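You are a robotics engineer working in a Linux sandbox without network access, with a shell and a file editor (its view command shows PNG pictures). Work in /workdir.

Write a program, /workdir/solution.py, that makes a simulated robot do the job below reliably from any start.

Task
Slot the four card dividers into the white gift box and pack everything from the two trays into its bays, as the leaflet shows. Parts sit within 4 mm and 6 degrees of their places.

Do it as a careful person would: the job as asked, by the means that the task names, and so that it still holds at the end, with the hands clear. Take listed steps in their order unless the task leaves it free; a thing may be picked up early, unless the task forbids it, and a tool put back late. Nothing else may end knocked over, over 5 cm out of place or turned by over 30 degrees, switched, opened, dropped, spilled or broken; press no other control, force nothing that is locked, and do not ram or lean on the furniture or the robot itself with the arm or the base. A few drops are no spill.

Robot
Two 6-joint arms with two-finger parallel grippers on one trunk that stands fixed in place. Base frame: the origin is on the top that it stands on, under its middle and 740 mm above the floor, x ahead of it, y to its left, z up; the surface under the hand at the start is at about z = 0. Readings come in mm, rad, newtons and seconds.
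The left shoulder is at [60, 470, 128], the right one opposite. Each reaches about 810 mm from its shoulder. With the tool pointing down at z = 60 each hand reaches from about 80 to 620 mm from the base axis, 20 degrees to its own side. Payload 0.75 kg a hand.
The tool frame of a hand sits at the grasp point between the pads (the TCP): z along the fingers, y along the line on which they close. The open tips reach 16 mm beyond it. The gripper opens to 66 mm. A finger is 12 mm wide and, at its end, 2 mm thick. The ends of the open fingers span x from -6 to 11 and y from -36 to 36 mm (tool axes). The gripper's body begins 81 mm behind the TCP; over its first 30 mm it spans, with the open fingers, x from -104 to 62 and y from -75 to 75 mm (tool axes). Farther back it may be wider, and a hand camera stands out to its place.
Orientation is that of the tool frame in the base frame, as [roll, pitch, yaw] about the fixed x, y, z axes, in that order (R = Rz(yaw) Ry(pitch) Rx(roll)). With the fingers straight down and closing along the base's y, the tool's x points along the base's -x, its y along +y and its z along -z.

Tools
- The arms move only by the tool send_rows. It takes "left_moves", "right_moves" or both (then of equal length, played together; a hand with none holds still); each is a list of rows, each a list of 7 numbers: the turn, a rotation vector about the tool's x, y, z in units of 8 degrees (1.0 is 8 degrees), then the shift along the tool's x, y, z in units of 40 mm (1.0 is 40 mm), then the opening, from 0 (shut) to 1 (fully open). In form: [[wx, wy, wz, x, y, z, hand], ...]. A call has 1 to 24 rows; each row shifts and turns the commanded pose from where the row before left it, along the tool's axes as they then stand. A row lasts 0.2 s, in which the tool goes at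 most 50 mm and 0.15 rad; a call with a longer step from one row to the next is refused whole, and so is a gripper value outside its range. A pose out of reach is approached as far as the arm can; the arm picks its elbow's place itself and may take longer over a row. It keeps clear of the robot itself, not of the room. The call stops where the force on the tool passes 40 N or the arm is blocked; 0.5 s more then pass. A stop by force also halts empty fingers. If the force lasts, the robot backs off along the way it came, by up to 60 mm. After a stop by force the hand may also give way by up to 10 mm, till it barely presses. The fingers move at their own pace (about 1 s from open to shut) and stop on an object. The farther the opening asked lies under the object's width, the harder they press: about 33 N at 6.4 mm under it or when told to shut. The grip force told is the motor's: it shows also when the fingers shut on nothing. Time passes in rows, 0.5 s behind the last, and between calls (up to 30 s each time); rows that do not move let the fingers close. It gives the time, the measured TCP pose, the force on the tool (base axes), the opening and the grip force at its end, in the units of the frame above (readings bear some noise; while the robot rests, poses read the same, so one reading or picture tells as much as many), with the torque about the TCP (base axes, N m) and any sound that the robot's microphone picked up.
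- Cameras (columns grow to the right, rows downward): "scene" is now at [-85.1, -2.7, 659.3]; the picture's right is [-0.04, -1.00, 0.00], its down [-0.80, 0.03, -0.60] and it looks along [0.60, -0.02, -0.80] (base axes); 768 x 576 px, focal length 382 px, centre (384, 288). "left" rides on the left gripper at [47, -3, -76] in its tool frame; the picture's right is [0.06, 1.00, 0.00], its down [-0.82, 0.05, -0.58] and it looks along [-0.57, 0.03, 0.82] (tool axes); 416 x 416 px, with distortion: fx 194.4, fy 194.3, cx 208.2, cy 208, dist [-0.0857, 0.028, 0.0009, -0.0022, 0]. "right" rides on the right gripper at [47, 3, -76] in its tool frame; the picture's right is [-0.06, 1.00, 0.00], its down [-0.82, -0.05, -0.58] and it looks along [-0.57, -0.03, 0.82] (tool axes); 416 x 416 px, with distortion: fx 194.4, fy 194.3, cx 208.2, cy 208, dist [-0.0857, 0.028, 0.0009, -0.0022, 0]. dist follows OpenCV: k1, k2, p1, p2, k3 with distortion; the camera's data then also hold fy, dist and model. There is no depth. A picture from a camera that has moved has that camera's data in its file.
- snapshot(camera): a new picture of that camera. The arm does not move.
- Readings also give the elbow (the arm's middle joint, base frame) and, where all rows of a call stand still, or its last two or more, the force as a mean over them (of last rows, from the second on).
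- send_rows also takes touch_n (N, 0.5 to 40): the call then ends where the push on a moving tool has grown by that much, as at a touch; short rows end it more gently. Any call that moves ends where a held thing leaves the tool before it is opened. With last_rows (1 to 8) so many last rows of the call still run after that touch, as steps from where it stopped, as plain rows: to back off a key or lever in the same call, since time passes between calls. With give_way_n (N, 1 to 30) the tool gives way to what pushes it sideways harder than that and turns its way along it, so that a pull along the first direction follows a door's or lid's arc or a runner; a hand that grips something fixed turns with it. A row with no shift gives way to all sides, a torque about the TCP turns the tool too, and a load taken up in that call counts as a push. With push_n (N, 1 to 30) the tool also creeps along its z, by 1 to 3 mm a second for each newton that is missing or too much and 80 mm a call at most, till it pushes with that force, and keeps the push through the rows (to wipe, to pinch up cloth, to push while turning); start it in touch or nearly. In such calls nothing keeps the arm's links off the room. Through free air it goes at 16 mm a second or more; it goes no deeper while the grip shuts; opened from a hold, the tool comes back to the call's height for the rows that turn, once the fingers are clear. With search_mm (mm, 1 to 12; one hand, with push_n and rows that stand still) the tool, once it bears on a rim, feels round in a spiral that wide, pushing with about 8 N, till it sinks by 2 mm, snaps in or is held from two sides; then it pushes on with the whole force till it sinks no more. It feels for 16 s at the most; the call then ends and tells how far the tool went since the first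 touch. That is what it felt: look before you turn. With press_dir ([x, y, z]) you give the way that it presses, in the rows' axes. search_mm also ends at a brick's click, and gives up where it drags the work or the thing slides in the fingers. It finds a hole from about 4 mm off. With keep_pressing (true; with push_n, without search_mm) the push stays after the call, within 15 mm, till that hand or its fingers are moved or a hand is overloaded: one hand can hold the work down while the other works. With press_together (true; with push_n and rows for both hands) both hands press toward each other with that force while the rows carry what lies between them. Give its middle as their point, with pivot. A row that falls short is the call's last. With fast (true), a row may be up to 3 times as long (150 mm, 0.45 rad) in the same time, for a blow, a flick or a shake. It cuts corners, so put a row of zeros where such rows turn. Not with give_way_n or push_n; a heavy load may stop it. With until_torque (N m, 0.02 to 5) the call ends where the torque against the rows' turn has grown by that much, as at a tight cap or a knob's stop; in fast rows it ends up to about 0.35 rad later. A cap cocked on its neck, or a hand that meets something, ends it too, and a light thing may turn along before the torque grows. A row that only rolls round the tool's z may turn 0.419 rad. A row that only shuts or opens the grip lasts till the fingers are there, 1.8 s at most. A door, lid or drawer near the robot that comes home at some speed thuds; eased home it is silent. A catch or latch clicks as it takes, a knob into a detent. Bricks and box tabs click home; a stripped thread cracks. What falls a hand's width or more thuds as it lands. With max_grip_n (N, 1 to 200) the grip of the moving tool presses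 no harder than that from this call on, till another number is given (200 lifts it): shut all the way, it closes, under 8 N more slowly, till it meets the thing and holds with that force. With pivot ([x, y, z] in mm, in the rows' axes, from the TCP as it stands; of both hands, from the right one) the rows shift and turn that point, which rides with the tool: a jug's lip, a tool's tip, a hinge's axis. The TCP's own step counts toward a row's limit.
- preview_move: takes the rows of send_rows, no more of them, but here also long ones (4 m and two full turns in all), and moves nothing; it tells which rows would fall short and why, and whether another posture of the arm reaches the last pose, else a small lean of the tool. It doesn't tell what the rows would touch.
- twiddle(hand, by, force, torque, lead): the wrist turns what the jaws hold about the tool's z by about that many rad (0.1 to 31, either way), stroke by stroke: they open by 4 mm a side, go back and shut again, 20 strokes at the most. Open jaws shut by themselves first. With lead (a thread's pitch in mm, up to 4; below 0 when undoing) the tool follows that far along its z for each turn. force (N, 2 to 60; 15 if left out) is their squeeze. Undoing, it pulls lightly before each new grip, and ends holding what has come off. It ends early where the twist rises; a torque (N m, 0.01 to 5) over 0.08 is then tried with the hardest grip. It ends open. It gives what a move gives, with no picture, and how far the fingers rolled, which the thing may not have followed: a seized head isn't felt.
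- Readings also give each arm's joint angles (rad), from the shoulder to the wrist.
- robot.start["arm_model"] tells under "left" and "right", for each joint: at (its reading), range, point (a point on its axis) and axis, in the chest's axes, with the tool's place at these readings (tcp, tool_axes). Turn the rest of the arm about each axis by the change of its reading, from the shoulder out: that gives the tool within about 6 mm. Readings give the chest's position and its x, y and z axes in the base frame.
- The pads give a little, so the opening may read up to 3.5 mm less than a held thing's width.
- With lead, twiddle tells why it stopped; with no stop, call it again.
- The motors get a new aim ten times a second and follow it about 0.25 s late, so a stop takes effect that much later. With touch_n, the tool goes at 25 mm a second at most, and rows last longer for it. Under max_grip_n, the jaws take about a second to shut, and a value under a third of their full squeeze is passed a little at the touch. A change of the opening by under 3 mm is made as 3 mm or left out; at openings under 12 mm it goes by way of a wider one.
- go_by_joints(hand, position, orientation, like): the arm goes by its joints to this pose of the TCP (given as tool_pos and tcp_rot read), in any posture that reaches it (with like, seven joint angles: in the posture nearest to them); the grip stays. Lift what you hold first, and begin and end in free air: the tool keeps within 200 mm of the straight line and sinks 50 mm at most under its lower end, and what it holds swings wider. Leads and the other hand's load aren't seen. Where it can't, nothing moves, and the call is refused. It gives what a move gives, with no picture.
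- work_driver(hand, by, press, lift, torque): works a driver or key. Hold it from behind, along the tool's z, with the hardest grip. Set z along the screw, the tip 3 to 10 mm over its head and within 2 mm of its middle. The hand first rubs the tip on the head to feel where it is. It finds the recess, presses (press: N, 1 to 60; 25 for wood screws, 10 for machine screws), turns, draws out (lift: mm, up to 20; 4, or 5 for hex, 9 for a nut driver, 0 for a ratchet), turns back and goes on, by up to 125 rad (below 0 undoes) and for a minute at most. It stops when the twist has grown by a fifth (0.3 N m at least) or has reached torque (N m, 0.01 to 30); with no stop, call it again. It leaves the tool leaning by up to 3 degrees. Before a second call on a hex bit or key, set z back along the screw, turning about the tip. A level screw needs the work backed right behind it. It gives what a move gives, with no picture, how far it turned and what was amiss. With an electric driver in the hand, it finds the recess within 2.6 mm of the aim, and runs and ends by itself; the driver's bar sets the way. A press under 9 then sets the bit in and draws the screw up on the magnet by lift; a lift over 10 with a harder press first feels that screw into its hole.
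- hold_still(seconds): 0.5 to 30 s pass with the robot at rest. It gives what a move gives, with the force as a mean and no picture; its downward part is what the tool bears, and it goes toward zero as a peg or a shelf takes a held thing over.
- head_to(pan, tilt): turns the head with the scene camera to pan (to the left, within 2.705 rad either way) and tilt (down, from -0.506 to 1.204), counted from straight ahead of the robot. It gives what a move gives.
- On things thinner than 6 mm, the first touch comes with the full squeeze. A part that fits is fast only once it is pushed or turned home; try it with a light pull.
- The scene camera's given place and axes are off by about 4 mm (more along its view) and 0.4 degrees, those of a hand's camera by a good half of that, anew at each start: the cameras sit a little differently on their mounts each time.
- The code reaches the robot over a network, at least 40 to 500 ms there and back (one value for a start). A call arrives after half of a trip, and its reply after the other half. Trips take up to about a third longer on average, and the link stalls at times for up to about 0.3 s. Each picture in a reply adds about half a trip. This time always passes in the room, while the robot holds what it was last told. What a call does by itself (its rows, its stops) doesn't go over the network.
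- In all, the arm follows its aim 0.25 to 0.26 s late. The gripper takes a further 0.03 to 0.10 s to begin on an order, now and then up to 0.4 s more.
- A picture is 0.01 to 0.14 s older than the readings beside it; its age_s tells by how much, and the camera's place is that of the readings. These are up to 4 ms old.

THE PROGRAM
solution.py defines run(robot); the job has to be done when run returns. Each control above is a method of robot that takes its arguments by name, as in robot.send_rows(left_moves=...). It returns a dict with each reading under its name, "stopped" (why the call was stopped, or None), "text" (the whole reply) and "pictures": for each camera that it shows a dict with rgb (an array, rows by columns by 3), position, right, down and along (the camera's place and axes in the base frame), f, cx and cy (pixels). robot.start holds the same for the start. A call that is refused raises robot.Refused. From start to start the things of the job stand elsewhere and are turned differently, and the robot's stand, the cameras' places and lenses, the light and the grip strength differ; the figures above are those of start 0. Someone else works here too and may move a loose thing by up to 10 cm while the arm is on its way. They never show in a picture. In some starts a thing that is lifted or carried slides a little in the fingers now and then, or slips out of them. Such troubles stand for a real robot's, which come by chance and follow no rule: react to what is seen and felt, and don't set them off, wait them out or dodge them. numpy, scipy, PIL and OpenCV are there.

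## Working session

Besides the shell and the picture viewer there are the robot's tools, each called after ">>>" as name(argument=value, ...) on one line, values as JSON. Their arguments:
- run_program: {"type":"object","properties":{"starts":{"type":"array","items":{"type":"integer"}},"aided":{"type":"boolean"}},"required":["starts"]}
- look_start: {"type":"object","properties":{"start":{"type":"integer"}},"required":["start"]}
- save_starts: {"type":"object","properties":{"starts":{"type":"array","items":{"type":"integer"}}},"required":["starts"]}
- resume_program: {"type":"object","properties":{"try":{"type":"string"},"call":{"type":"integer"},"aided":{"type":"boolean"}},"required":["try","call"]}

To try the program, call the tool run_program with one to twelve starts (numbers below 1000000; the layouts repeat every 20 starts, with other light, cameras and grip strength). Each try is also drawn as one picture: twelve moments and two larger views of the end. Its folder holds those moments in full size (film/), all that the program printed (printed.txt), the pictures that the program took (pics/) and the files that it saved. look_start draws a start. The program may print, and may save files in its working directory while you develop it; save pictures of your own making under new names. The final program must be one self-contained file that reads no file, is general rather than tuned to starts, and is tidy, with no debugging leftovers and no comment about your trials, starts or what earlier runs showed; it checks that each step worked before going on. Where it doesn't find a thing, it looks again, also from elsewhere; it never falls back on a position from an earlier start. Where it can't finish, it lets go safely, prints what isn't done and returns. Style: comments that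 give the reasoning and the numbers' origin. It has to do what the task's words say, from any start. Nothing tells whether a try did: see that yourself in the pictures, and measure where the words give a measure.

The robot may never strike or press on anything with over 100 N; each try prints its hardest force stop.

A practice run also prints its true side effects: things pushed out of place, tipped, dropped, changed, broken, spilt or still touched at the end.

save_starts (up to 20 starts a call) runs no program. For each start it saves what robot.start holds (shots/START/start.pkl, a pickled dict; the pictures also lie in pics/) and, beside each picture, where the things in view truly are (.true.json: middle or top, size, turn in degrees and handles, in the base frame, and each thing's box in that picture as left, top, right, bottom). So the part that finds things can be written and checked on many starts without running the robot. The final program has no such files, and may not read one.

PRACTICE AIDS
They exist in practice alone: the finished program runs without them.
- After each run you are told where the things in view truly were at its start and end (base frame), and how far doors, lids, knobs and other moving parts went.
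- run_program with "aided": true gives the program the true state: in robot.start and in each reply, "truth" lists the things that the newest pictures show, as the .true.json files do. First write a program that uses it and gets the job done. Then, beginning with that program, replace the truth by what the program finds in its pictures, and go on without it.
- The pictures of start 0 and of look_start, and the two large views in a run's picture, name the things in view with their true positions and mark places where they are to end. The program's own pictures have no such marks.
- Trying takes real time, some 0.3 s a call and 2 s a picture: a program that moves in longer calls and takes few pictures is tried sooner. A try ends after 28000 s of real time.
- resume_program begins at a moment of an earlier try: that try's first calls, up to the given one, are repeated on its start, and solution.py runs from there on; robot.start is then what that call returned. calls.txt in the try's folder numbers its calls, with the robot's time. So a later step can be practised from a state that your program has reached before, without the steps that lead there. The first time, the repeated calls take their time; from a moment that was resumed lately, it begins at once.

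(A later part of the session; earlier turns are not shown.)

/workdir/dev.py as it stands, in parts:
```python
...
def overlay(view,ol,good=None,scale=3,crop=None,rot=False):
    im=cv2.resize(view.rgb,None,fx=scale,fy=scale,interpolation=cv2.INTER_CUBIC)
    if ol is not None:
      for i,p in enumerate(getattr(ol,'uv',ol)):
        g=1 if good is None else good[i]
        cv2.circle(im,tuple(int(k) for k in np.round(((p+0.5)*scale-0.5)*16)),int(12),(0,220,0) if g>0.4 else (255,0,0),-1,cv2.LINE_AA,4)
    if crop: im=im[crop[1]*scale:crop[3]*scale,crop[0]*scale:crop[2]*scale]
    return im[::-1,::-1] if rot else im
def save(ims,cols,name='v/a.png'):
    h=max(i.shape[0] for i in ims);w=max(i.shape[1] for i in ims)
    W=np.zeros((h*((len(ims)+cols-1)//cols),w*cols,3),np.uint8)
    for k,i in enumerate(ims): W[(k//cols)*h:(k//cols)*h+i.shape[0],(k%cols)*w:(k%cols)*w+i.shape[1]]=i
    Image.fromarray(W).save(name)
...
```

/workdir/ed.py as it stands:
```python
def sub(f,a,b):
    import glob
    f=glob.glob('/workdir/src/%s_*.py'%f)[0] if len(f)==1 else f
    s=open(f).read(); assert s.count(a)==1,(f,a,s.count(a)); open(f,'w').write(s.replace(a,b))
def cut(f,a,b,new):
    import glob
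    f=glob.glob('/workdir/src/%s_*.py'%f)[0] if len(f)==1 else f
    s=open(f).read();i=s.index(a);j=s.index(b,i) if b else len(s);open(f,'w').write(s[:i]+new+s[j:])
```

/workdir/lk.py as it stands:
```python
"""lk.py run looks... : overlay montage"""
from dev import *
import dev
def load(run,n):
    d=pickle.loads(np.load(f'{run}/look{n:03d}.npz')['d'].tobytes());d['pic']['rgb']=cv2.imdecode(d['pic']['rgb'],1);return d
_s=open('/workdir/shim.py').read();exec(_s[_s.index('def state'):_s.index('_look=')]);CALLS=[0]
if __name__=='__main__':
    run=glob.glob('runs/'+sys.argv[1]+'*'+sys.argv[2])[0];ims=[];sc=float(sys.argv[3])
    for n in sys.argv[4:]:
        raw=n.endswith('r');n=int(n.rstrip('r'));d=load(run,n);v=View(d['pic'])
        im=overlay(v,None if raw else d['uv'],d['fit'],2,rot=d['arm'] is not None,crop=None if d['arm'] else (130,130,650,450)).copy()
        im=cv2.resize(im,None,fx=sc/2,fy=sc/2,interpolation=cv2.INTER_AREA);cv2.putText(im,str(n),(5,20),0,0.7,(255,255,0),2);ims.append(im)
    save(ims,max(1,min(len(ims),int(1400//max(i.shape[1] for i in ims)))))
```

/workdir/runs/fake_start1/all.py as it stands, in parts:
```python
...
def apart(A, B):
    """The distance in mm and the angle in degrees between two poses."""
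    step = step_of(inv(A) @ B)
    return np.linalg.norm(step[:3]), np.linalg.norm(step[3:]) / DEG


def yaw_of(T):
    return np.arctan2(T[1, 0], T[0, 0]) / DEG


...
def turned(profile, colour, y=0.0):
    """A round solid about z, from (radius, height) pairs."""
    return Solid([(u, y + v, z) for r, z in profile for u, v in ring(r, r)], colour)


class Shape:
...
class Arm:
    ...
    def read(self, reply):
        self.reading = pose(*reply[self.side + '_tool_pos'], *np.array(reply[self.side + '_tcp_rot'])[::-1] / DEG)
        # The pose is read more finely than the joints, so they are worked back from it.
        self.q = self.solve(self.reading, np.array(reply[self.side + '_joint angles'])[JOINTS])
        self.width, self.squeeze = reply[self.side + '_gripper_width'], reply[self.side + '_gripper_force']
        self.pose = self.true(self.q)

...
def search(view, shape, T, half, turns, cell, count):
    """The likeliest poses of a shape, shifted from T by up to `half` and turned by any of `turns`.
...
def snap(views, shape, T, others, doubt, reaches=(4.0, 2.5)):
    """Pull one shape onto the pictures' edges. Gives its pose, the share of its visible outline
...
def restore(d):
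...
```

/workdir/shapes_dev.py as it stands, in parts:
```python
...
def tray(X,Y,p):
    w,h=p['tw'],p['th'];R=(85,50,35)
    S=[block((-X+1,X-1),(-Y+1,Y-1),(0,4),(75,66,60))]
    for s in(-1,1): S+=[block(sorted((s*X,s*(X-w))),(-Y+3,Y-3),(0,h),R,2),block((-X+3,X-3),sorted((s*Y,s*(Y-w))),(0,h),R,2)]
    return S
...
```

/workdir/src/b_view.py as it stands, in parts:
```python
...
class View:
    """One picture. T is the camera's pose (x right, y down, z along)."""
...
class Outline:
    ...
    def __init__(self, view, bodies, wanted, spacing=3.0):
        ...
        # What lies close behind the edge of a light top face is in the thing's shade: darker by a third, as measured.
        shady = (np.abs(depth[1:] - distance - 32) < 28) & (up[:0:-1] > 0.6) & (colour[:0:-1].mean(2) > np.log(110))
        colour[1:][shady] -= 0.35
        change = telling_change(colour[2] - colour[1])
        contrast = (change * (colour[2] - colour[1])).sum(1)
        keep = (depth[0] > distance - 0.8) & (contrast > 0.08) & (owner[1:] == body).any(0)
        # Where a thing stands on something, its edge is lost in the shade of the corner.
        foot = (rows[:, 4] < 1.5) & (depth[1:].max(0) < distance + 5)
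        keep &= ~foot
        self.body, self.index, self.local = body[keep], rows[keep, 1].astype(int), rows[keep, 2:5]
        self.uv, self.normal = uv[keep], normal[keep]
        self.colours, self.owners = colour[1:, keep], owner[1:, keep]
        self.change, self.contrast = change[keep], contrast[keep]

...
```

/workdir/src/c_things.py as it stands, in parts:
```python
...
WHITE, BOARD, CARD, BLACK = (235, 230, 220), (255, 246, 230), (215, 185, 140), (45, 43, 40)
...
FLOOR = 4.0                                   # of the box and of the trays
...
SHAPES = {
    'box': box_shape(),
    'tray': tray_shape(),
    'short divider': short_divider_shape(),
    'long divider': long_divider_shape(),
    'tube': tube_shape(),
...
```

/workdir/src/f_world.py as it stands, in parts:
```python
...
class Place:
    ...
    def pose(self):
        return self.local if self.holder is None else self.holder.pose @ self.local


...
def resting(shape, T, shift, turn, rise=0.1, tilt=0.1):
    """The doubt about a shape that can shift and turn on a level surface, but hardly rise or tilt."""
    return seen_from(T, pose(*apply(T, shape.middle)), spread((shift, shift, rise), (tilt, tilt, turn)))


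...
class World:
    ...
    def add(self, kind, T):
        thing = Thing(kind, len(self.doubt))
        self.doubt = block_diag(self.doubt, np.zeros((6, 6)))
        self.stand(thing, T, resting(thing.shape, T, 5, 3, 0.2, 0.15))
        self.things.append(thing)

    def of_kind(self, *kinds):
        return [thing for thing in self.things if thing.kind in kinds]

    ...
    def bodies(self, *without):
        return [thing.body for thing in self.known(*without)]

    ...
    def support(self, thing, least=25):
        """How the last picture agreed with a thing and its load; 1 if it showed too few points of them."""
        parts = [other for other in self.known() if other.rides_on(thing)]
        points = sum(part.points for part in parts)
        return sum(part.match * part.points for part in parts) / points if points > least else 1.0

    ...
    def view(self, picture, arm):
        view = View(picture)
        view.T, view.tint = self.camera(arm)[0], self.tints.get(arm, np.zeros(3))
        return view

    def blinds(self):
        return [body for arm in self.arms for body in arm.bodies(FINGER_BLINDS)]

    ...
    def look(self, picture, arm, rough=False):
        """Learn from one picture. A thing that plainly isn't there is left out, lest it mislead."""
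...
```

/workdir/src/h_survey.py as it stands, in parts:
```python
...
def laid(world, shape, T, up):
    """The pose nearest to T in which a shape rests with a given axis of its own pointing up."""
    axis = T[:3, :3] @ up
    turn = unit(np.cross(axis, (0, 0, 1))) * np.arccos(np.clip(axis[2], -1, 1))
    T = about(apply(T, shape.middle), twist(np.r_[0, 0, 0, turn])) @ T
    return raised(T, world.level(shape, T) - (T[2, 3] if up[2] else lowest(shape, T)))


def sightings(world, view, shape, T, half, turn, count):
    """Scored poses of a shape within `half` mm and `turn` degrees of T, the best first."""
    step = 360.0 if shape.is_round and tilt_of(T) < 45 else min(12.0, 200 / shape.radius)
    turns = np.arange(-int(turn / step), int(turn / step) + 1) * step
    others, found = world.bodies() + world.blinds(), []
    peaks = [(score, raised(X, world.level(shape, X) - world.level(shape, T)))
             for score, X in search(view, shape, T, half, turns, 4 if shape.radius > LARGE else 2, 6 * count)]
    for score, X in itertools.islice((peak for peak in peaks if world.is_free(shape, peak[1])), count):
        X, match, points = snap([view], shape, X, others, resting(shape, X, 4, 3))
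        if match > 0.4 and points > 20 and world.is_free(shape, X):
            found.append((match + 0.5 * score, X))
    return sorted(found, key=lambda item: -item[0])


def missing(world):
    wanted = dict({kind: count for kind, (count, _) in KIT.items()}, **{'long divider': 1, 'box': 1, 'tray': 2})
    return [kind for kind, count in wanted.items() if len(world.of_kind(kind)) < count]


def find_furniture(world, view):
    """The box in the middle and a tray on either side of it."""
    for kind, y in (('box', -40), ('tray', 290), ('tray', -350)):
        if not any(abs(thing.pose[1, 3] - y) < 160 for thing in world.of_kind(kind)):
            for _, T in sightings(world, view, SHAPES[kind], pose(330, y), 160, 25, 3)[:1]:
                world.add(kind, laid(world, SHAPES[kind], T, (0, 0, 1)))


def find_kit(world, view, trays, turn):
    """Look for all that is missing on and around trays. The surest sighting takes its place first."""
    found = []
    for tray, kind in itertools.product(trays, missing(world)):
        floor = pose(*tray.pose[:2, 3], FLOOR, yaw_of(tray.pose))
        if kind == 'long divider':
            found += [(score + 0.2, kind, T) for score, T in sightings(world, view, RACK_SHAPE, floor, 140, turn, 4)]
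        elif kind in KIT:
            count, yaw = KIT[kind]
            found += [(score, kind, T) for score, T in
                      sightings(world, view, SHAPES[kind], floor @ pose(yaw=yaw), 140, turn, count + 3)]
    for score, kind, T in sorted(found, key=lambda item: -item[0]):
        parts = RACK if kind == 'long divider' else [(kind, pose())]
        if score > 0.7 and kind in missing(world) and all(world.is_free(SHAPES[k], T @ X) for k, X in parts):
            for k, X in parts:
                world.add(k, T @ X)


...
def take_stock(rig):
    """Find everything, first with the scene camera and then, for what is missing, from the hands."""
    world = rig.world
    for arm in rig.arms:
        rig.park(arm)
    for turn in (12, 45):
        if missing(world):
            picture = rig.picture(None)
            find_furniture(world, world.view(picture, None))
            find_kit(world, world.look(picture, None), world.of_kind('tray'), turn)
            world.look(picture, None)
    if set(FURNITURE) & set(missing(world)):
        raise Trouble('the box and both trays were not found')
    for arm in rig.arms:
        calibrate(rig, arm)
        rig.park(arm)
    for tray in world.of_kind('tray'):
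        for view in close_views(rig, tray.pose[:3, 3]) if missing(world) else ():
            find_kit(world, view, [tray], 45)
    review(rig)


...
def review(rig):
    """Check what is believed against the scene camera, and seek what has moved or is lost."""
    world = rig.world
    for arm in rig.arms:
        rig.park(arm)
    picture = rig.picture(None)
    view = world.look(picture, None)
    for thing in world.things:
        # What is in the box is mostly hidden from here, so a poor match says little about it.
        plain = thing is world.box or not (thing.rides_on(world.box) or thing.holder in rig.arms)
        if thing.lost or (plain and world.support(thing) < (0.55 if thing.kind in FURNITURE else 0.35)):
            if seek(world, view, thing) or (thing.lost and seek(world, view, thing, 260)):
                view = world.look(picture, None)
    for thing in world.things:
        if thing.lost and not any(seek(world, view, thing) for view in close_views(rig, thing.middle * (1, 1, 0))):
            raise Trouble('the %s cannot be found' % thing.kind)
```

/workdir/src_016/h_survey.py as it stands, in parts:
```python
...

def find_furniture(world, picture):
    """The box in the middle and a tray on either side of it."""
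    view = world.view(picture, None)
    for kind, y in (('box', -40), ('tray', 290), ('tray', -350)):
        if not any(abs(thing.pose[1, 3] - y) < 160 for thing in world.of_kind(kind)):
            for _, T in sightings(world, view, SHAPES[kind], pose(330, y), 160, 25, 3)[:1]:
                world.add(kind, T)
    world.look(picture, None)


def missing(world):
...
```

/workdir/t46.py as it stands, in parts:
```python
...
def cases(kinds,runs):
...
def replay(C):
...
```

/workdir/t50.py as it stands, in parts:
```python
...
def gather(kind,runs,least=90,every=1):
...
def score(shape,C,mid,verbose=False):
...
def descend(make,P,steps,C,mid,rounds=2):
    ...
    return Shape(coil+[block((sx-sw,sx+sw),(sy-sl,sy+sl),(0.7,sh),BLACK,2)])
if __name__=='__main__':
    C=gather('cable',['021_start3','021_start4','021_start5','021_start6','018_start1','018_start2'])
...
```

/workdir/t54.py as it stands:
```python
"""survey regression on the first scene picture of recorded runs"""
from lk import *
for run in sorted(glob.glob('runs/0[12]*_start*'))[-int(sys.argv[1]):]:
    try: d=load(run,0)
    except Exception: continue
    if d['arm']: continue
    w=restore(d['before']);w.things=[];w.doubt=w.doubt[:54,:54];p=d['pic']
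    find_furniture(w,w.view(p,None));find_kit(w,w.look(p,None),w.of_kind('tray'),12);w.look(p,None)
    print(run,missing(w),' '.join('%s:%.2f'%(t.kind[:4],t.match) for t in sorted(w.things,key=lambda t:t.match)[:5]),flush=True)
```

```bash
cd /workdir && cat > t55.py <<'E'
from lk import *
ims=[]
for run in ('021_start4','018_start1','016_start9'):
    d=load('runs/'+run,0);w=restore(d['before']);w.things=[];w.doubt=w.doubt[:54,:54];p=d['pic']
    find_furniture(w,w.view(p,None));v=w.look(p,None);print(run,v.tint)
    sh=SHAPES['charger'];tray=w.of_kind('tray')[0];step=min(12,200/sh.radius);turns=np.arange(-int(12/step),int(12/step)+1)*step
    for sc,X in search(v,sh,pose(*tray.pose[:2,3],FLOOR,yaw_of(tray.pose)),140,turns,2,12):
        Y,m,n=snap([v],sh,X,w.bodies()+w.blinds(),resting(sh,X,4,3));print('  %.2f'%sc,X[:2,3],'%.1f'%yaw_of(X),'->',Y[:2,3],'%.1f %.2f %d'%(yaw_of(Y),m,n))
    ims.append(overlay(v,None,None,2,(110,200,330,440)))
d=load('runs/021_start3',0);ims.append(overlay(View(d['pic']),None,None,2,(460,200,740,440)))
save(ims,2)
E
rm -f v/a.png; python3 t55.py
```

```text
021_start4 [-0.04 -0.05 -0.09]
  0.41 [260.35 261.75] -6.1 -> [257.46 260.56] -3.5 0.90 23
  0.34 [324.35 261.75] 0.5 -> [321.39 260.52] 0.9 0.92 20
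  0.29 [280.35 305.75] 7.1 -> [282.21 305.94] 4.5 0.53 23
  0.27 [248.35 261.75] 0.5 -> [256.68 260.35] 0.6 0.97 23
  0.25 [318.35 305.75] -6.1 -> [317.96 306.01] -4.2 0.48 22
  0.25 [312.35 307.75] 0.5 -> [309.29 306.29] -0.0 0.53 21
  0.24 [332.35 305.75] -6.1 -> [333.63 306.03] -4.3 0.53 21
  0.24 [282.35 367.75] -6.1 -> [283.59 367.75] -3.6 0.36 24
  0.23 [400.35 355.75] 0.5 -> [398.24 352.75] 0.4 0.42 20
  0.22 [382.35 371.75] 0.5 -> [382.41 371.8 ] 2.0 0.57 20
  0.22 [398.35 371.75] 7.1 -> [397.19 371.77] 4.8 0.46 20
  0.21 [248.35 231.75] 0.5 -> [248.23 232.6 ] 0.7 0.31 22
018_start1 [-0.1  -0.13 -0.18]
  0.55 [253.67 251.1 ] 0.5 -> [255.03 250.37] 0.4 0.92 20
  0.49 [317.67 249.1 ] 0.5 -> [319.16 248.92] 0.7 0.97 19
  0.29 [315.67 297.1 ] 0.5 -> [315.07 295.32] -0.0 0.60 20
  0.28 [307.67 297.1 ] 0.5 -> [306.29 295.59] -0.2 0.57 20
  0.27 [307.67 141.1 ] -6.1 -> [306.53 141.88] -7.0 0.42 19
  0.27 [281.67 297.1 ] 0.5 -> [283.54 295.82] 0.0 0.56 20
  0.24 [351.67 141.1 ] -6.1 -> [356.04 142.43] -7.7 0.28 18
  0.24 [319.67 141.1 ] -6.1 -> [318.56 141.4 ] -7.6 0.34 18
  0.23 [263.67 191.1 ] 0.5 -> [263.41 190.38] -0.0 0.60 20
  0.23 [263.67 159.1 ] 0.5 -> [263.75 158.21] -0.2 0.54 19
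  0.22 [399.67 341.1 ] 0.5 -> [398.95 339.75] -0.2 0.27 19
  0.22 [331.67 173.1 ] -6.1 -> [330.3  172.49] -5.7 0.35 18
016_start9 [-0.12 -0.1  -0.14]
  0.44 [245.57 243.32] -0.1 -> [244.71 241.88] 0.1 0.93 19
  0.38 [311.57 243.32] -0.1 -> [309.24 241.72] 0.9 0.87 19
  0.31 [263.57 283.32] -0.1 -> [268.   285.37] 0.7 0.51 20
  0.26 [303.57 285.32] -6.7 -> [303.33 285.64] -4.6 0.57 20
  0.26 [313.57 285.32] -6.7 -> [318.21 285.28] -4.8 0.55 20
  0.24 [387.57 333.32] -0.1 -> [386.25 331.73] -0.4 0.32 18
  0.23 [299.57 135.32] -6.7 -> [298.88 135.94] -6.6 0.42 18
  0.22 [265.57 243.32] -0.1 -> [264.25 241.61] -0.9 0.52 20
  0.22 [275.57 363.32] -0.1 -> [273.73 364.26] -0.1 0.02 22
  0.22 [311.57 135.32] -0.1 -> [313.59 136.08] -1.6 0.31 18
  0.21 [269.57 347.32] -6.7 -> [270.54 347.07] -4.9 0.32 22
  0.20 [237.57 213.32] -0.1 -> [241.95 216.9 ] -0.4 0.35 19
```

View /workdir/v/a.png

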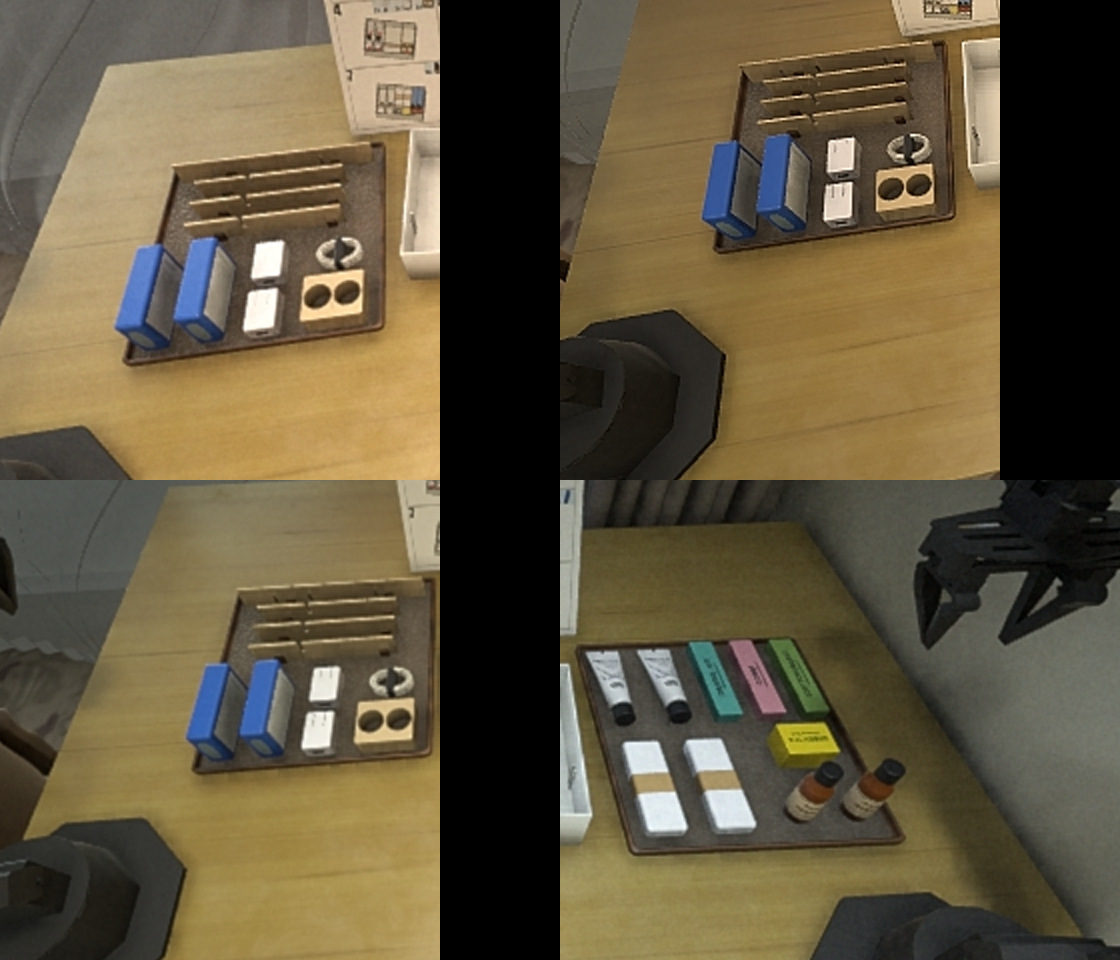

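```bash
cd /workdir && python3 - <<'E'
from ed import *
sub('h',"match > 0.4 and points > 20 and","match > 0.4 and points > 13 and")
sub('h',"pose(330, y), 160, 25, 3)[:1]","pose(330, y), 160, 25, 16)[:1]")
sub('h',"world.support(thing) < (0.55","world.support(thing, 10) < (0.55")
E
```

```text
(no output)
```

>>> save_starts(starts=[900,901,902,903,904,905,906,907,908,909,910,911,912,913,914,915,916,917,918,919])

```text
shots/900: start.pkl, pics/000_scene.true.json, pics/000_right.true.json, pics/000_left.true.json
shots/901: start.pkl, pics/000_scene.true.json, pics/000_right.true.json, pics/000_left.true.json
shots/902: start.pkl, pics/000_scene.true.json, pics/000_right.true.json, pics/000_left.true.json
shots/903: start.pkl, pics/000_scene.true.json, pics/000_right.true.json, pics/000_left.true.json
shots/904: start.pkl, pics/000_scene.true.json, pics/000_right.true.json, pics/000_left.true.json
shots/905: start.pkl, pics/000_scene.true.json, pics/000_right.true.json, pics/000_left.true.json
shots/906: start.pkl, pics/000_scene.true.json, pics/000_right.true.json, pics/000_left.true.json
shots/907: start.pkl, pics/000_scene.true.json, pics/000_right.true.json, pics/000_left.true.json
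shots/908: start.pkl, pics/000_scene.true.json, pics/000_right.true.json, pics/000_left.true.json
shots/909: start.pkl, pics/000_scene.true.json, pics/000_right.true.json, pics/000_left.true.json
shots/910: start.pkl, pics/000_scene.true.json, pics/000_right.true.json, pics/000_left.true.json
shots/911: start.pkl, pics/000_scene.true.json, pics/000_right.true.json, pics/000_left.true.json
shots/912: start.pkl, pics/000_scene.true.json, pics/000_right.true.json, pics/000_left.true.json
shots/913: start.pkl, pics/000_scene.true.json, pics/000_right.true.json, pics/000_left.true.json
shots/914: start.pkl, pics/000_scene.true.json, pics/000_right.true.json, pics/000_left.true.json
shots/915: start.pkl, pics/000_scene.true.json, pics/000_right.true.json, pics/000_left.true.json
shots/916: start.pkl, pics/000_scene.true.json, pics/000_right.true.json, pics/000_left.true.json
shots/917: start.pkl, pics/000_scene.true.json, pics/000_right.true.json, pics/000_left.true.json
shots/918: start.pkl, pics/000_scene.true.json, pics/000_right.true.json, pics/000_left.true.json
shots/919: start.pkl, pics/000_scene.true.json, pics/000_right.true.json, pics/000_left.true.json
```

```bash
cd /workdir && cat > t56.py <<'E'
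"""survey on saved starts (hands still in the way)"""
from lk import *
for s in sys.argv[1:]:
    st=pickle.load(open(f'shots/{s}/start.pkl','rb'));w=World(st);p=st['pictures']['scene'];v=w.view(p,None);out=[]
    for kind, y in (('box', -40), ('tray', 290), ('tray', -350)):
        f=sightings(w,v,SHAPES[kind],pose(330,y),160,25,16)
        far=[x[0] for x in f if apart(x[1],f[0][1])[0]>12]
        out.append('%.2f/%.2f'%(f[0][0] if f else 0,far[0] if far else 0))
    find_furniture(w,v);find_kit(w,w.look(p,None),w.of_kind('tray'),12);w.look(p,None)
    print(s,*out,[tuple(t.pose[:2,3].round().astype(int).tolist()) for t in w.things[:3]],missing(w),' '.join('%s:%.2f'%(t.kind[:4],t.match) for t in sorted(w.things,key=lambda t:t.match)[:2]),min(t.points for t in w.things),flush=True)
E
(OMP_NUM_THREADS=1 OPENBLAS_NUM_THREADS=1 python3 t56.py $(seq 900 909) > /tmp/a.txt & OMP_NUM_THREADS=1 OPENBLAS_NUM_THREADS=1 python3 t56.py $(seq 910 919) > /tmp/b.txt; wait); cat /tmp/a.txt /tmp/b.txt
```

```text
900 0.68/0.00 0.94/0.57 0.84/0.63 [(374, -19), (354, 289), (346, -333)] [] batt:0.72 bott:0.73 15
901 0.81/0.00 0.90/0.56 0.70/0.46 [(338, -42), (346, 256), (352, -334)] [] tea:0.64 towe:0.68 16
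902 0.74/0.00 0.85/0.56 0.80/0.00 [(326, -41), (357, 263), (355, -379)] [] tea:0.58 box:0.70 17
903 0.90/0.46 0.71/0.58 0.71/0.57 [(338, -76), (355, 265), (354, -385)] [] tea:0.62 tray:0.72 15
904 0.75/0.46 0.93/0.62 0.80/0.00 [(362, -44), (353, 257), (355, -350)] [] batt:0.62 box:0.68 17
905 0.71/0.50 1.01/0.68 0.71/0.51 [(335, -56), (353, 247), (351, -356)] [] towe:0.68 tea:0.72 16
906 0.80/0.00 0.89/0.63 0.88/0.55 [(321, -49), (349, 242), (343, -359)] [] tea:0.67 box:0.71 15
907 0.77/0.00 0.77/0.51 0.63/0.60 [(341, -32), (350, 260), (437, -339)] ['towel', 'bottle'] tray:0.59 box:0.66 14
908 0.74/0.00 0.98/0.62 0.64/0.61 [(312, -39), (346, 267), (340, -347)] [] box:0.68 tea:0.69 15
909 0.82/0.52 0.97/0.86 0.88/0.63 [(330, -38), (340, 251), (338, -331)] [] tea:0.59 bott:0.69 15
910 0.81/0.00 0.90/0.69 0.79/0.65 [(318, -12), (351, 278), (344, -341)] [] tea:0.58 towe:0.72 14
911 0.65/0.00 0.94/0.62 1.00/0.69 [(314, -63), (354, 271), (342, -365)] [] tea:0.62 box:0.65 14
912 0.86/0.49 0.62/0.51 0.88/0.60 [(320, -50), (363, 264), (361, -349)] [] tea:0.62 bott:0.68 16
913 0.67/0.00 0.87/0.62 0.88/0.65 [(334, -48), (353, 261), (346, -347)] [] towe:0.65 tea:0.68 16
914 0.84/0.00 0.90/0.58 0.96/0.00 [(327, -41), (363, 262), (360, -347)] [] bott:0.69 box:0.71 15
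915 0.73/0.00 0.77/0.53 0.00/0.00 [(311, -79), (349, 256), (248, 173)] ['tube', 'dental kit', 'cotton buds', 'tea', 'towel', 'bottle', 'tray'] comb:0.63 box:0.65 4
916 0.70/0.00 0.94/0.73 0.61/0.55 [(308, -55), (353, 259), (335, -346)] [] box:0.62 bott:0.63 16
917 0.72/0.00 0.83/0.62 0.76/0.52 [(287, -49), (350, 279), (345, -362)] [] towe:0.65 box:0.65 16
918 0.81/0.48 0.59/0.58 0.56/0.52 [(323, -70), (344, 192), (349, -336)] ['cotton buds', 'battery'] tray:0.44 towe:0.65 14
919 0.75/0.00 0.78/0.67 0.62/0.00 [(377, -14), (346, 286), (355, -340)] [] tea:0.63 tray:0.66 16
```

```bash
cd /workdir && cat > t57.py <<'E'
from lk import *
for run in sorted(glob.glob('runs/016_start*'))+['runs/018_start2','runs/021_start5']:
    d=load(run,0);w=restore(d['before']);w.things=[];w.doubt=w.doubt[:54,:54];p=d['pic'];v=w.view(p,None);out=[]
    for kind, y in (('box', -40), ('tray', 290), ('tray', -350)):
        f=sightings(w,v,SHAPES[kind],pose(330,y),160,25,16)
        far=[x[0] for x in f if apart(x[1],f[0][1])[0]>12]
        sh=SHAPES[kind];step=min(12,200/sh.radius);turns=np.arange(-int(25/step),int(25/step)+1)*step
        pk=search(v,sh,pose(330,y),160,turns,4,40);r=next(i for i,(s,X) in enumerate(pk) if apart(X,f[0][1])[0]<12)
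        out.append('%.2f/%.2f rank %d (%.2f)'%(f[0][0] if f else 0,far[0] if far else 0,r,pk[r][0]))
    print(run[5:],*out,flush=True)
E
python3 t57.py
```

```text
016_start0 0.80/0.50 rank 0 (0.24) 0.93/0.66 rank 0 (0.41) 0.86/0.55 rank 0 (0.23)
016_start1 0.88/0.47 rank 0 (0.28) 0.78/0.68 rank 0 (0.28) 0.92/0.67 rank 2 (0.25)
016_start10 0.85/0.47 rank 0 (0.23) 0.77/0.58 rank 0 (0.36) 0.92/0.61 rank 0 (0.23)
016_start19 0.74/0.00 rank 0 (0.17) 0.74/0.54 rank 0 (0.31) 0.87/0.51 rank 1 (0.17)
016_start3 0.78/0.46 rank 0 (0.16) 0.87/0.65 rank 0 (0.31) 0.84/0.00 rank 5 (0.12)
016_start4 0.70/0.00 rank 0 (0.16) 0.80/0.61 rank 0 (0.41) 0.79/0.50 rank 1 (0.22)
016_start6 0.68/0.00 rank 0 (0.16) 0.93/0.71 rank 0 (0.28) 0.86/0.60 rank 0 (0.20)
016_start7 0.91/0.49 rank 0 (0.27) 0.86/0.57 rank 0 (0.34) 0.92/0.55 rank 0 (0.19)
016_start8 0.62/0.00 rank 0 (0.17) 0.94/0.74 rank 0 (0.31) 0.91/0.61 rank 0 (0.25)
016_start9 0.73/0.00 rank 0 (0.18) 0.99/0.77 rank 0 (0.38) 0.88/0.55 rank 0 (0.24)
018_start2 0.73/0.00 rank 0 (0.17) 0.95/0.68 rank 0 (0.41) 0.88/0.00 rank 0 (0.24)
021_start5 0.85/0.47 rank 0 (0.21) 0.94/0.61 rank 0 (0.29) 0.91/0.65 rank 2 (0.20)
```

```bash
cd /workdir && cat > t57.py <<'E'
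from lk import *
import dev
def variant(f,*pairs):
    s=open(glob.glob(f'/workdir/src/{f}_*.py')[0]).read()
    for a,b in pairs: assert a in s,a;s=s.replace(a,b)
    exec(s,dev.__dict__)
D=[load(run,0) for run in sorted(glob.glob('runs/016_start*'))+['runs/018_start2','runs/021_start5']]
def test(first=False):
  R=[]
  for d in D:
    w=restore(d['before']);w.things=[];w.doubt=w.doubt[:54,:54];p=d['pic'];v=w.view(p,None);out=[]
    for kind, y in (('box', -40), ('tray', 290), ('tray', -350)):
        f=dev.sightings(w,v,SHAPES[kind],pose(330,y),160,25,12)
        far=[x[0] for x in f if apart(x[1],f[0][1])[0]>14];out+=[f[0][0],f[0][0]-(far[0] if far else 0.45)]
        if first: w.add(kind,laid(w,SHAPES[kind],f[0][1],(0,0,1)));v=w.look(p,None)
    R.append(out)
  R=np.array(R);print('mean',R.mean(0),'min',R.min(0),flush=True)
test();test(True)
variant('h',("resting(shape, X, 4, 3))","resting(shape, X, 5, 3,4,0.4),(5,3,2.5))"));test();test(True)
variant('b',("keep &= ~foot","pass"));test(True)
E
time python3 t57.py
```

```text
mean [0.77 0.31 0.88 0.23 0.86 0.32] min [0.62 0.17 0.74 0.1  0.6  0.15]
mean [0.77 0.31 0.89 0.26 0.93 0.28] min [0.62 0.17 0.82 0.17 0.84 0.18]
mean [0.79 0.32 0.95 0.26 0.91 0.32] min [0.63 0.18 0.78 0.09 0.57 0.12]
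mean [0.79 0.32 0.97 0.34 0.98 0.31] min [0.63 0.18 0.84 0.17 0.92 0.21]
mean [0.78 0.31 0.94 0.34 1.02 0.37] min [0.67 0.22 0.85 0.1  0.96 0.27]
real	1m28.919s
user	1m42.434s
sys	0m0.064s
```

```bash
cd /workdir && python3 - <<'E'
from ed import *
cut('h','def find_furniture','def find_kit','''def find_furniture(world, picture):
    """The box in the middle and a tray on either side of it. Each teaches the camera's pose and tint for the next."""
    for kind, y in (('box', -40), ('tray', 290), ('tray', -350)):
        if not any(abs(thing.pose[1, 3] - y) < 170 for thing in world.of_kind(kind)):
            view = world.look(picture, None) if world.things else world.view(picture, None)
            for _, T in sightings(world, view, SHAPES[kind], pose(330, y), 160, 25, 12)[:1]:
                world.add(kind, laid(world, SHAPES[kind], T, (0, 0, 1)))


''')
sub('h',"find_furniture(world, world.view(picture, None))","find_furniture(world, picture)")
sub('t54.py',"find_furniture(w,w.view(p,None))","find_furniture(w,p)")
E
python3 t54.py 22 | cut -c1-120; grep -n "bottle\|inspect\|follow bottl" runs/021_start3/log.txt | tail -42 | cut -c1-150
```

```text
runs/016_start19 [] towe:0.63 towe:0.63 box:0.71 cabl:0.76 tea:0.78
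runs/016_start3 [] tea:0.61 towe:0.65 batt:0.70 box:0.70 cabl:0.76
runs/016_start4 [] box:0.64 towe:0.65 tea:0.68 towe:0.68 shor:0.68
runs/016_start6 [] bott:0.69 tea:0.71 towe:0.74 towe:0.76 bott:0.77
runs/016_start7 [] towe:0.66 bott:0.69 tea:0.70 box:0.78 towe:0.79
runs/016_start8 [] towe:0.60 tea:0.62 box:0.70 bott:0.70 towe:0.72
runs/016_start9 [] tea:0.63 towe:0.64 box:0.66 towe:0.71 shor:0.72
runs/018_start1 [] tea:0.54 towe:0.64 towe:0.69 tray:0.70 bott:0.74
runs/018_start2 [] tea:0.61 towe:0.62 box:0.72 bott:0.73 cabl:0.75
runs/019_start3 [] tea:0.61 towe:0.65 batt:0.70 box:0.71 cabl:0.77
runs/019_start4 [] box:0.64 towe:0.65 tea:0.66 towe:0.68 shor:0.70
runs/019_start5 [] tea:0.62 tray:0.72 towe:0.74 towe:0.75 box:0.77
runs/019_start6 [] tea:0.66 bott:0.68 towe:0.76 towe:0.76 bott:0.77
runs/021_start3 [] tea:0.61 towe:0.65 batt:0.70 box:0.71 cabl:0.77
runs/021_start4 [] tea:0.62 box:0.64 towe:0.65 towe:0.68 shor:0.71
runs/021_start5 [] tea:0.62 towe:0.72 tray:0.74 towe:0.75 bott:0.76
runs/021_start6 [] bott:0.69 tea:0.70 towe:0.74 towe:0.76 bott:0.77
934:[1243 1942s] inspect z 95.6 off [ 4.  -2.7  0.   0.1 -0.5 -0.1] miss 4.0 slid 0.7 inhand [-0.6 -1.1  0.2]
938:[1248 1948s] inspect z 70.5 off [-0.3  0.9  0.   0.1  0.  -0. ] miss 0.9 slid 0.2 inhand [-0.8 -1.   0.2]
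942:[1254 1956s] inspect z 43.8 off [ 0.6 -0.2  0.  -0.  -0.   0.1] miss 0.6 slid 0.3 inhand [-1.  -1.1  0.3]
946:[1259 1962s] inspect z 20.1 off [-0.6 -0.6 -0.1 -0.  -0.1 -0.1] miss 0.8 slid 0.4 inhand [-0.9 -1.1  0.3]
954:[1267 1975s] == take bottle right [ 250.  -427.8   48.3] grip [ 0.  0. 84.] [0. 0. 0.]
956:[1269 1978s]  follow bottl 0.71/106 on 0.82 TRUE [ -50.4 -362.1   44.9] yaw 4 tilt 0 est [ -52.3 -361.4   47.2]
958:[1275 1985s]  follow bottl 0.73/128 on 0.83 TRUE [ -50.5 -362.1   44.9] yaw 4 tilt 0 est [ -52.4 -361.3   47.1]
960:[1279 1991s]  follow bottl 0.69/146 on 0.79 TRUE [ -50.4 -362.1   45. ] yaw 4 tilt 0 est [ -52.5 -361.2   47. ]
965:[1286 2005s]  follow bottl 0.47/244 on 0.72 TRUE [ -62.9 -106.4  130.6] yaw 0 tilt 1 est [ -64.  -106.3  132.2]
966:[1286 2005s] inspect z 90.2 off [-4.1  2.6  0.4 -0.4  1.7  0.2] miss 4.1 slid 1.3 inhand [-0.7 -0.1  0.9]
969:[1291 2012s]  follow bottl 0.48/237 on 0.72 TRUE [ -60.4 -110.2  108.6] yaw 0 tilt 1 est [ -62.1 -110.   109.4]
970:[1291 2012s] inspect z 67.6 off [-1.3 -1.3  0.1 -0.3  0.8 -0.2] miss 1.4 slid 0.5 inhand [-1.   0.2  1.3]
973:[1297 2019s]  follow bottl 0.47/228 on 0.75 TRUE [ -60.4 -110.1   90.6] yaw 0 tilt 2 est [ -61.9 -109.2   91. ]
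974:[1297 2019s] inspect z 49.4 off [-0.9 -0.6  0.1 -0.3  0.4 -0.1] miss 0.9 slid 0.3 inhand [-1.1  0.4  1.5]
977:[1302 2024s]  follow bottl 0.53/200 on 0.75 TRUE [ -59.4 -110.    78.6] yaw 0 tilt 2 est [ -60.8 -109.1   79.4]
978:[1302 2024s] inspect z 37.8 off [ 0.6 -0.6  0.  -0.1  0.  -0. ] miss 0.7 slid 0.2 inhand [-1.3  0.6  1.5]
981:[1307 2030s]  follow bottl 0.52/186 on 0.73 TRUE [ -60.5 -109.    66.6] yaw 0 tilt 2 est [ -61.1 -108.6   67.5]
982:[1307 2030s] inspect z 25.8 off [ 0.2  0.   0.1 -0.1 -0.3 -0. ] miss 0.2 slid 0.5 inhand [-1.4  0.7  1.3]
985:[1314 2039s]  follow bottl 0.42/152 on 0.72 TRUE [ -59.4 -108.9   45.6] yaw 0 tilt 1 est [ -60.2 -108.3   46.3]
986:[1314 2039s] inspect z 4.6 off [ 0.5  0.2  0.1  0.2 -0.3  0.2] miss 0.6 slid 0.1 inhand [-1.4  0.7  1.3]
990:[1321 2047s]  follow bottl 0.43/157 on 0.70 TRUE [ -58.4 -108.8   45.5] yaw 0 tilt 0 est [ -58.3 -108.8   46. ]
991:[1321 2047s] PLACED bottle 0.43/157 [ 1.6 -0.3  0.1  0.  -0.   0. ]
994:[1322 2053s] == take bottle right [ 249.2 -487.2   47.8] grip [ 0.  0. 84.] [0. 0. 0.]
996:[1324 2056s]  follow bottl 0.79/105 on 0.82 TRUE [ -45.1 -421.8   44.8] yaw 4 tilt 0 est [ -47.5 -421.2   46.5]
998:[1329 2062s]  follow bottl 0.74/126 on 0.78 TRUE [ -45.  -421.8   44.8] yaw 4 tilt 0 est [ -47.5 -421.2   46.4]
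1000:[1333 2068s]  follow bottl 0.75/147 on 0.76 TRUE [ -45.  -421.8   44.8] yaw 4 tilt 0 est [ -47.3 -421.2   46.3]
1005:[1340 2082s]  follow bottl 0.48/240 on 0.72 TRUE [-63.6 -77.3 129.7] yaw 0 tilt 0 est [-63.8 -77.1 130.5]
1006:[1340 2082s] inspect z 88.5 off [-4.7 -1.3  0.3 -1.   1.1 -0.2] miss 4.7 slid 0.5 inhand [-1.   0.3  0.8]
1009:[1345 2088s]  follow bottl 0.53/240 on 0.71 TRUE [-59.5 -76.9 112.7] yaw 0 tilt 1 est [-60.5 -76.2 113.6]
1010:[1345 2088s] inspect z 71.8 off [-1.3  0.4  0.1  0.2  0.8  0. ] miss 1.3 slid 0.8 inhand [-1.1  0.4  1.3]
1013:[1351 2096s]  follow bottl 0.55/230 on 0.70 TRUE [-59.2 -77.9  89.7] yaw 0 tilt 2 est [-60.  -77.2  90.1]
1014:[1351 2096s] inspect z 48.4 off [-0.6 -0.7 -0.1  0.2  0.4 -0. ] miss 1.0 slid 0.5 inhand [-1.2  0.6  1.7]
1017:[1355 2100s]  follow bottl 0.58/200 on 0.71 TRUE [-59.3 -76.9  77.7] yaw 0 tilt 2 est [-60.1 -76.4  78. ]
1018:[1355 2100s] inspect z 36.3 off [-0.8 -0.4 -0.  -0.3  0.4  0. ] miss 0.8 slid 0.2 inhand [-1.3  0.6  1.9]
1021:[1359 2104s]  follow bottl 0.50/186 on 0.69 TRUE [-58.3 -75.8  67.6] yaw 0 tilt 2 est [-59.6 -76.   67.4]
1022:[1359 2104s] inspect z 25.6 off [-0.3  0.  -0.  -0.   0.1  0.2] miss 0.4 slid 0.3 inhand [-1.4  0.7  1.8]
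1025:[1366 2113s]  follow bottl 0.39/155 on 0.70 TRUE [-58.3 -75.7  45.6] yaw 0 tilt 2 est [-59.3 -75.6  45.9]
1026:[1366 2113s] inspect z 4.1 off [ 0.2  0.5  0.   0.1 -0.1 -0.1] miss 0.5 slid 0.1 inhand [-1.5  0.8  1.8]
1030:[1373 2120s]  follow bottl 0.43/157 on 0.70 TRUE [-57.3 -75.7  45.6] yaw 0 tilt 0 est [-57.4 -75.7  45.9]
1031:[1373 2120s] PLACED bottle 0.43/157 [ 1.5  0.3  0.  -0.1  0.2 -0. ]
1050:[1378 2132s] FINAL bottle [-57.1 -75.6   3.9   0.   -0.4  -0.7] 0.85
1052:[1378 2132s] FINAL bottle [ -57.  -108.1    3.8    0.2   -1.1   -0.7] 0.81
```

```bash
cd /workdir && rm -f v/a.png && python3 lz3.py bottle 340 021:3:379 021:3:381 021:3:384 021:3:385 021:3:379r 021:3:381r 021:3:384r 021:3:385r >/dev/null
```

```text
(no output)
```

View /workdir/v/a.png

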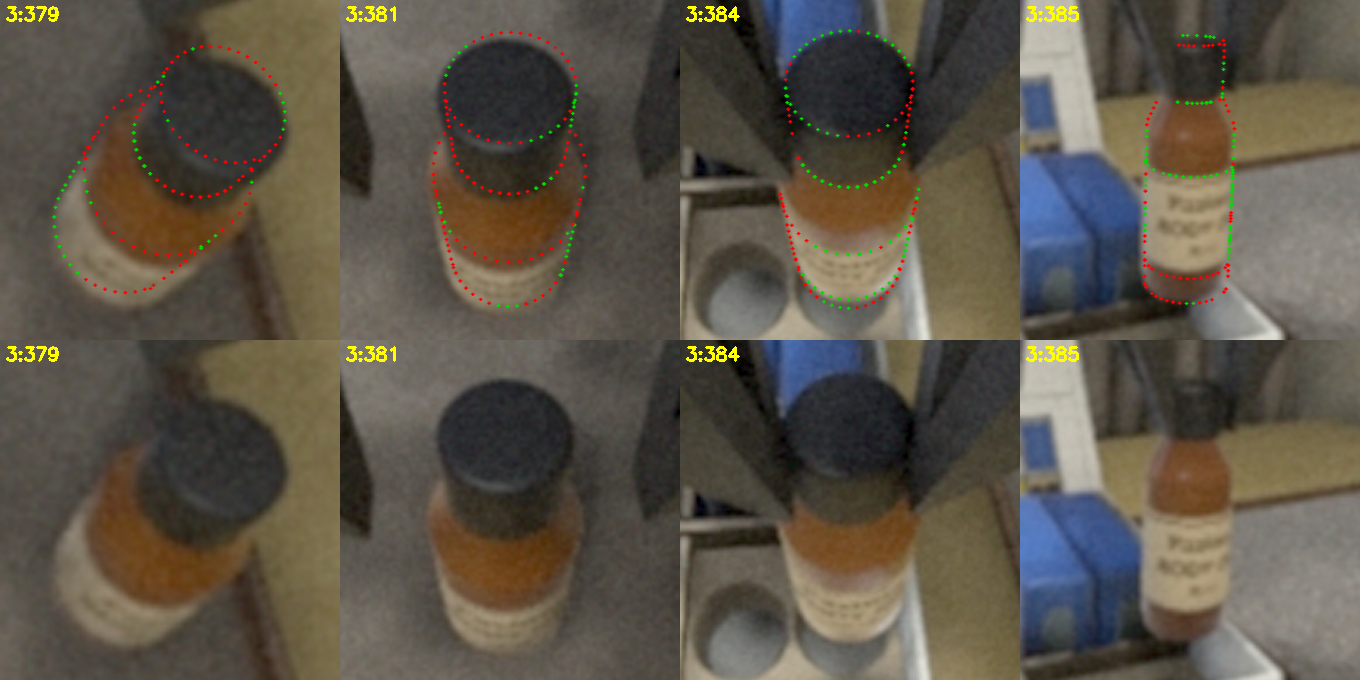

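```bash
cd /workdir && cat > t58.py <<'E'
from t50 import *
import t46
def bottle(r,z1,r2,z2,rc,zc,h,c,l0,l1,b,g,gl):
    return Shape([turned([(r-b,0),(r,b+.01),(r,z1),(r2,z2),(rc-.5,zc)],np.array((145,82,40))*g),turned([(rc,zc),(rc,h-c-.01),(rc-c,h)],BLACK),
                  turned([(r+.1,l0),(r+.1,l1)],np.array((230,200,150))*gl)],is_round=True)
if __name__=='__main__':
  C=gather('bottle',['021_start3','021_start4','021_start5','018_start1','018_start2'],50)
  print(len(C));mid=np.array([0,0,42.])
  C=C[::3];score(SHAPES['bottle'],C,mid,True)
  P=dict(r=14.3,z1=55,r2=12.5,z2=61,rc=10,zc=66,h=84,c=1,l0=11.5,l1=43.5,b=1,g=1,gl=1)
  P=descend(bottle,P,dict(r=.25,z1=1.5,r2=.5,rc=.2,zc=.6,c=.4,l0=.7,l1=.6,b=.5,g=.1,gl=.1),C,mid)
  SHAPES['bottle']=bottle(**P);t46.replay(t46.cases(['bottle'],t46.RUNS))
E
export OMP_NUM_THREADS=1 OPENBLAS_NUM_THREADS=1; time python3 t58.py
```

```text
304
   hand 86 match 0.47 min 0.29 pts 131 est-true [ 0.1 -0.8  2.3] sd [1.4 1.  7.4]
   insert 6 match 0.50 min 0.43 pts 109 est-true [ 0.2 -0.1  0.2] sd [0.4 0.3 0.3]
   tray 10 match 0.78 min 0.72 pts 147 est-true [-1.5  0.4  1.3] sd [1.  0.4 0.4]
   hand 86 match 0.48 min 0.28 pts 111 est-true [-0.2 -0.4  2.9] sd [1.4 0.7 7.3]
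   insert 6 match 0.52 min 0.45 pts 83 est-true [ 0.5 -0.2  0.2] sd [0.4 0.5 0.3]
   tray 10 match 0.71 min 0.66 pts 114 est-true [-1.6  0.5  1.4] sd [1.  0.4 0.4]
0.559 {'r': 13.8, 'z1': 55, 'r2': 11.0, 'z2': 61, 'rc': 10, 'zc': 66, 'h': 84, 'c': 0.6, 'l0': 11.5, 'l1': 43.5, 'b': 1, 'g': 1, 'gl': 1.4}
0.565 {'r': 14.05, 'z1': 55, 'r2': 11.0, 'z2': 61, 'rc': 10, 'zc': 66, 'h': 84, 'c': 0.2, 'l0': 11.5, 'l1': 43.5, 'b': 1, 'g': 1.2, 'gl': 1.4}
   hand 86 match 0.54 min 0.29 pts 113 est-true [-0.2 -0.1  2.6] sd [1.3 0.7 7.4]
   insert 6 match 0.57 min 0.51 pts 83 est-true [ 0.3 -0.1  0.2] sd [0.3 0.4 0.3]
   tray 10 match 0.79 min 0.73 pts 113 est-true [-1.8  0.5  1.4] sd [1.  0.4 0.4]
bottle 18 est-true [-0.25 -0.04  0.43] sd [0.86 0.44 0.43] slid x,z,pitch [-0.16  0.08  0.15] match 0.51
real	1m12.543s
user	1m11.642s
sys	0m0.720s
```

```bash
cd /workdir && cat > t59.py <<'E'
from t58 import *
K=t46.cases(['bottle'],t46.RUNS);C=gather('bottle',['021_start3','021_start4','021_start5'],50)[::2];mid=np.array([0,0,42.])
def b2(prof,body,label,l0=11.5): return Shape([turned(prof,body),turned([(10,66),(10,84)],BLACK),turned([(prof[0][0]+.1,l0),(prof[0][0]+.1,43.5)],label)],is_round=True)
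for name,sh in (('old',SHAPES['bottle']),('a',b2([(14.1,0),(14.1,55),(9.5,66)],(170,95,48),(255,230,175))),('b',b2([(14.1,0),(14.1,55),(9.5,66)],(170,95,48),(310,270,205))),
   ('c',b2([(14.1,0),(14.1,55),(9.5,66)],(145,82,40),(230,200,150))),('d',bottle(14.05,55,11,61,10,66,84,0.2,11.5,43.5,1,1.2,1.4)),('e',bottle(14.05,55,11,61,10,66,84,0.6,11.5,43.5,1,1.15,1.12))):
    SHAPES['bottle']=sh;print(name,end=' ');t46.replay(K);score(sh,C,mid,True)
E
export OMP_NUM_THREADS=1 OPENBLAS_NUM_THREADS=1; time python3 t59.py
```

```text
old bottle 18 est-true [-0.73  0.36  0.44] sd [0.75 0.51 0.47] slid x,z,pitch [-1.37 -0.03  1.16] match 0.47
   hand 30 match 0.50 min 0.35 pts 116 est-true [ 0.1 -0.9  0.6] sd [0.9 1.2 0.5]
   insert 6 match 0.50 min 0.40 pts 124 est-true [0.  0.1 0. ] sd [0.7 0.3 0.2]
   tray 12 match 0.76 min 0.68 pts 153 est-true [-1.5  0.4  1.1] sd [1.1 0.4 0.4]
a bottle 18 est-true [-0.67  0.25  0.4 ] sd [1.22 0.67 0.58] slid x,z,pitch [-1.25 -0.04  1.06] match 0.51
   hand 30 match 0.57 min 0.42 pts 117 est-true [-0.3  0.1  0.6] sd [0.8 0.8 0.5]
   insert 6 match 0.55 min 0.45 pts 105 est-true [0.6 0.1 0. ] sd [0.7 0.3 0.2]
   tray 12 match 0.77 min 0.69 pts 135 est-true [-1.8  0.5  1.2] sd [1.2 0.4 0.4]
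b bottle 18 est-true [-0.63  0.19  0.39] sd [1.19 0.7  0.58] slid x,z,pitch [-1.21 -0.05  1.03] match 0.52
   hand 30 match 0.59 min 0.41 pts 117 est-true [-0.2  0.1  0.6] sd [0.7 0.7 0.5]
   insert 6 match 0.55 min 0.45 pts 105 est-true [0.6 0.1 0. ] sd [0.7 0.3 0.2]
   tray 12 match 0.77 min 0.69 pts 135 est-true [-1.8  0.5  1.2] sd [1.2 0.4 0.4]
c bottle 18 est-true [-0.59  0.18  0.35] sd [1.18 0.57 0.53] slid x,z,pitch [-1.07 -0.08  0.93] match 0.48
   hand 30 match 0.55 min 0.40 pts 114 est-true [-0.3 -0.1  0.5] sd [0.7 0.8 0.5]
   insert 6 match 0.53 min 0.44 pts 105 est-true [0.6 0.  0. ] sd [0.7 0.3 0.2]
   tray 12 match 0.77 min 0.69 pts 135 est-true [-1.8  0.5  1.2] sd [1.2 0.4 0.4]
d bottle 18 est-true [-0.25 -0.04  0.43] sd [0.86 0.44 0.43] slid x,z,pitch [-0.16  0.08  0.15] match 0.51
   hand 30 match 0.62 min 0.43 pts 114 est-true [-0.3  0.3  0.6] sd [0.7 0.6 0.5]
   insert 6 match 0.56 min 0.44 pts 85 est-true [0.4 0.1 0. ] sd [0.7 0.3 0.2]
   tray 12 match 0.78 min 0.69 pts 117 est-true [-1.9  0.5  1.2] sd [1.2 0.4 0.4]
e bottle 18 est-true [-0.36 -0.    0.6 ] sd [0.92 0.45 0.43] slid x,z,pitch [-0.34  0.31  0.3 ] match 0.50
   hand 30 match 0.58 min 0.43 pts 114 est-true [-0.4  0.2  0.6] sd [0.8 0.7 0.5]
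   insert 6 match 0.55 min 0.46 pts 87 est-true [0.5 0.  0.1] sd [0.6 0.3 0.2]
   tray 12 match 0.78 min 0.70 pts 117 est-true [-1.9  0.5  1.3] sd [1.2 0.4 0.4]
real	0m58.551s
user	0m58.193s
sys	0m0.219s
```

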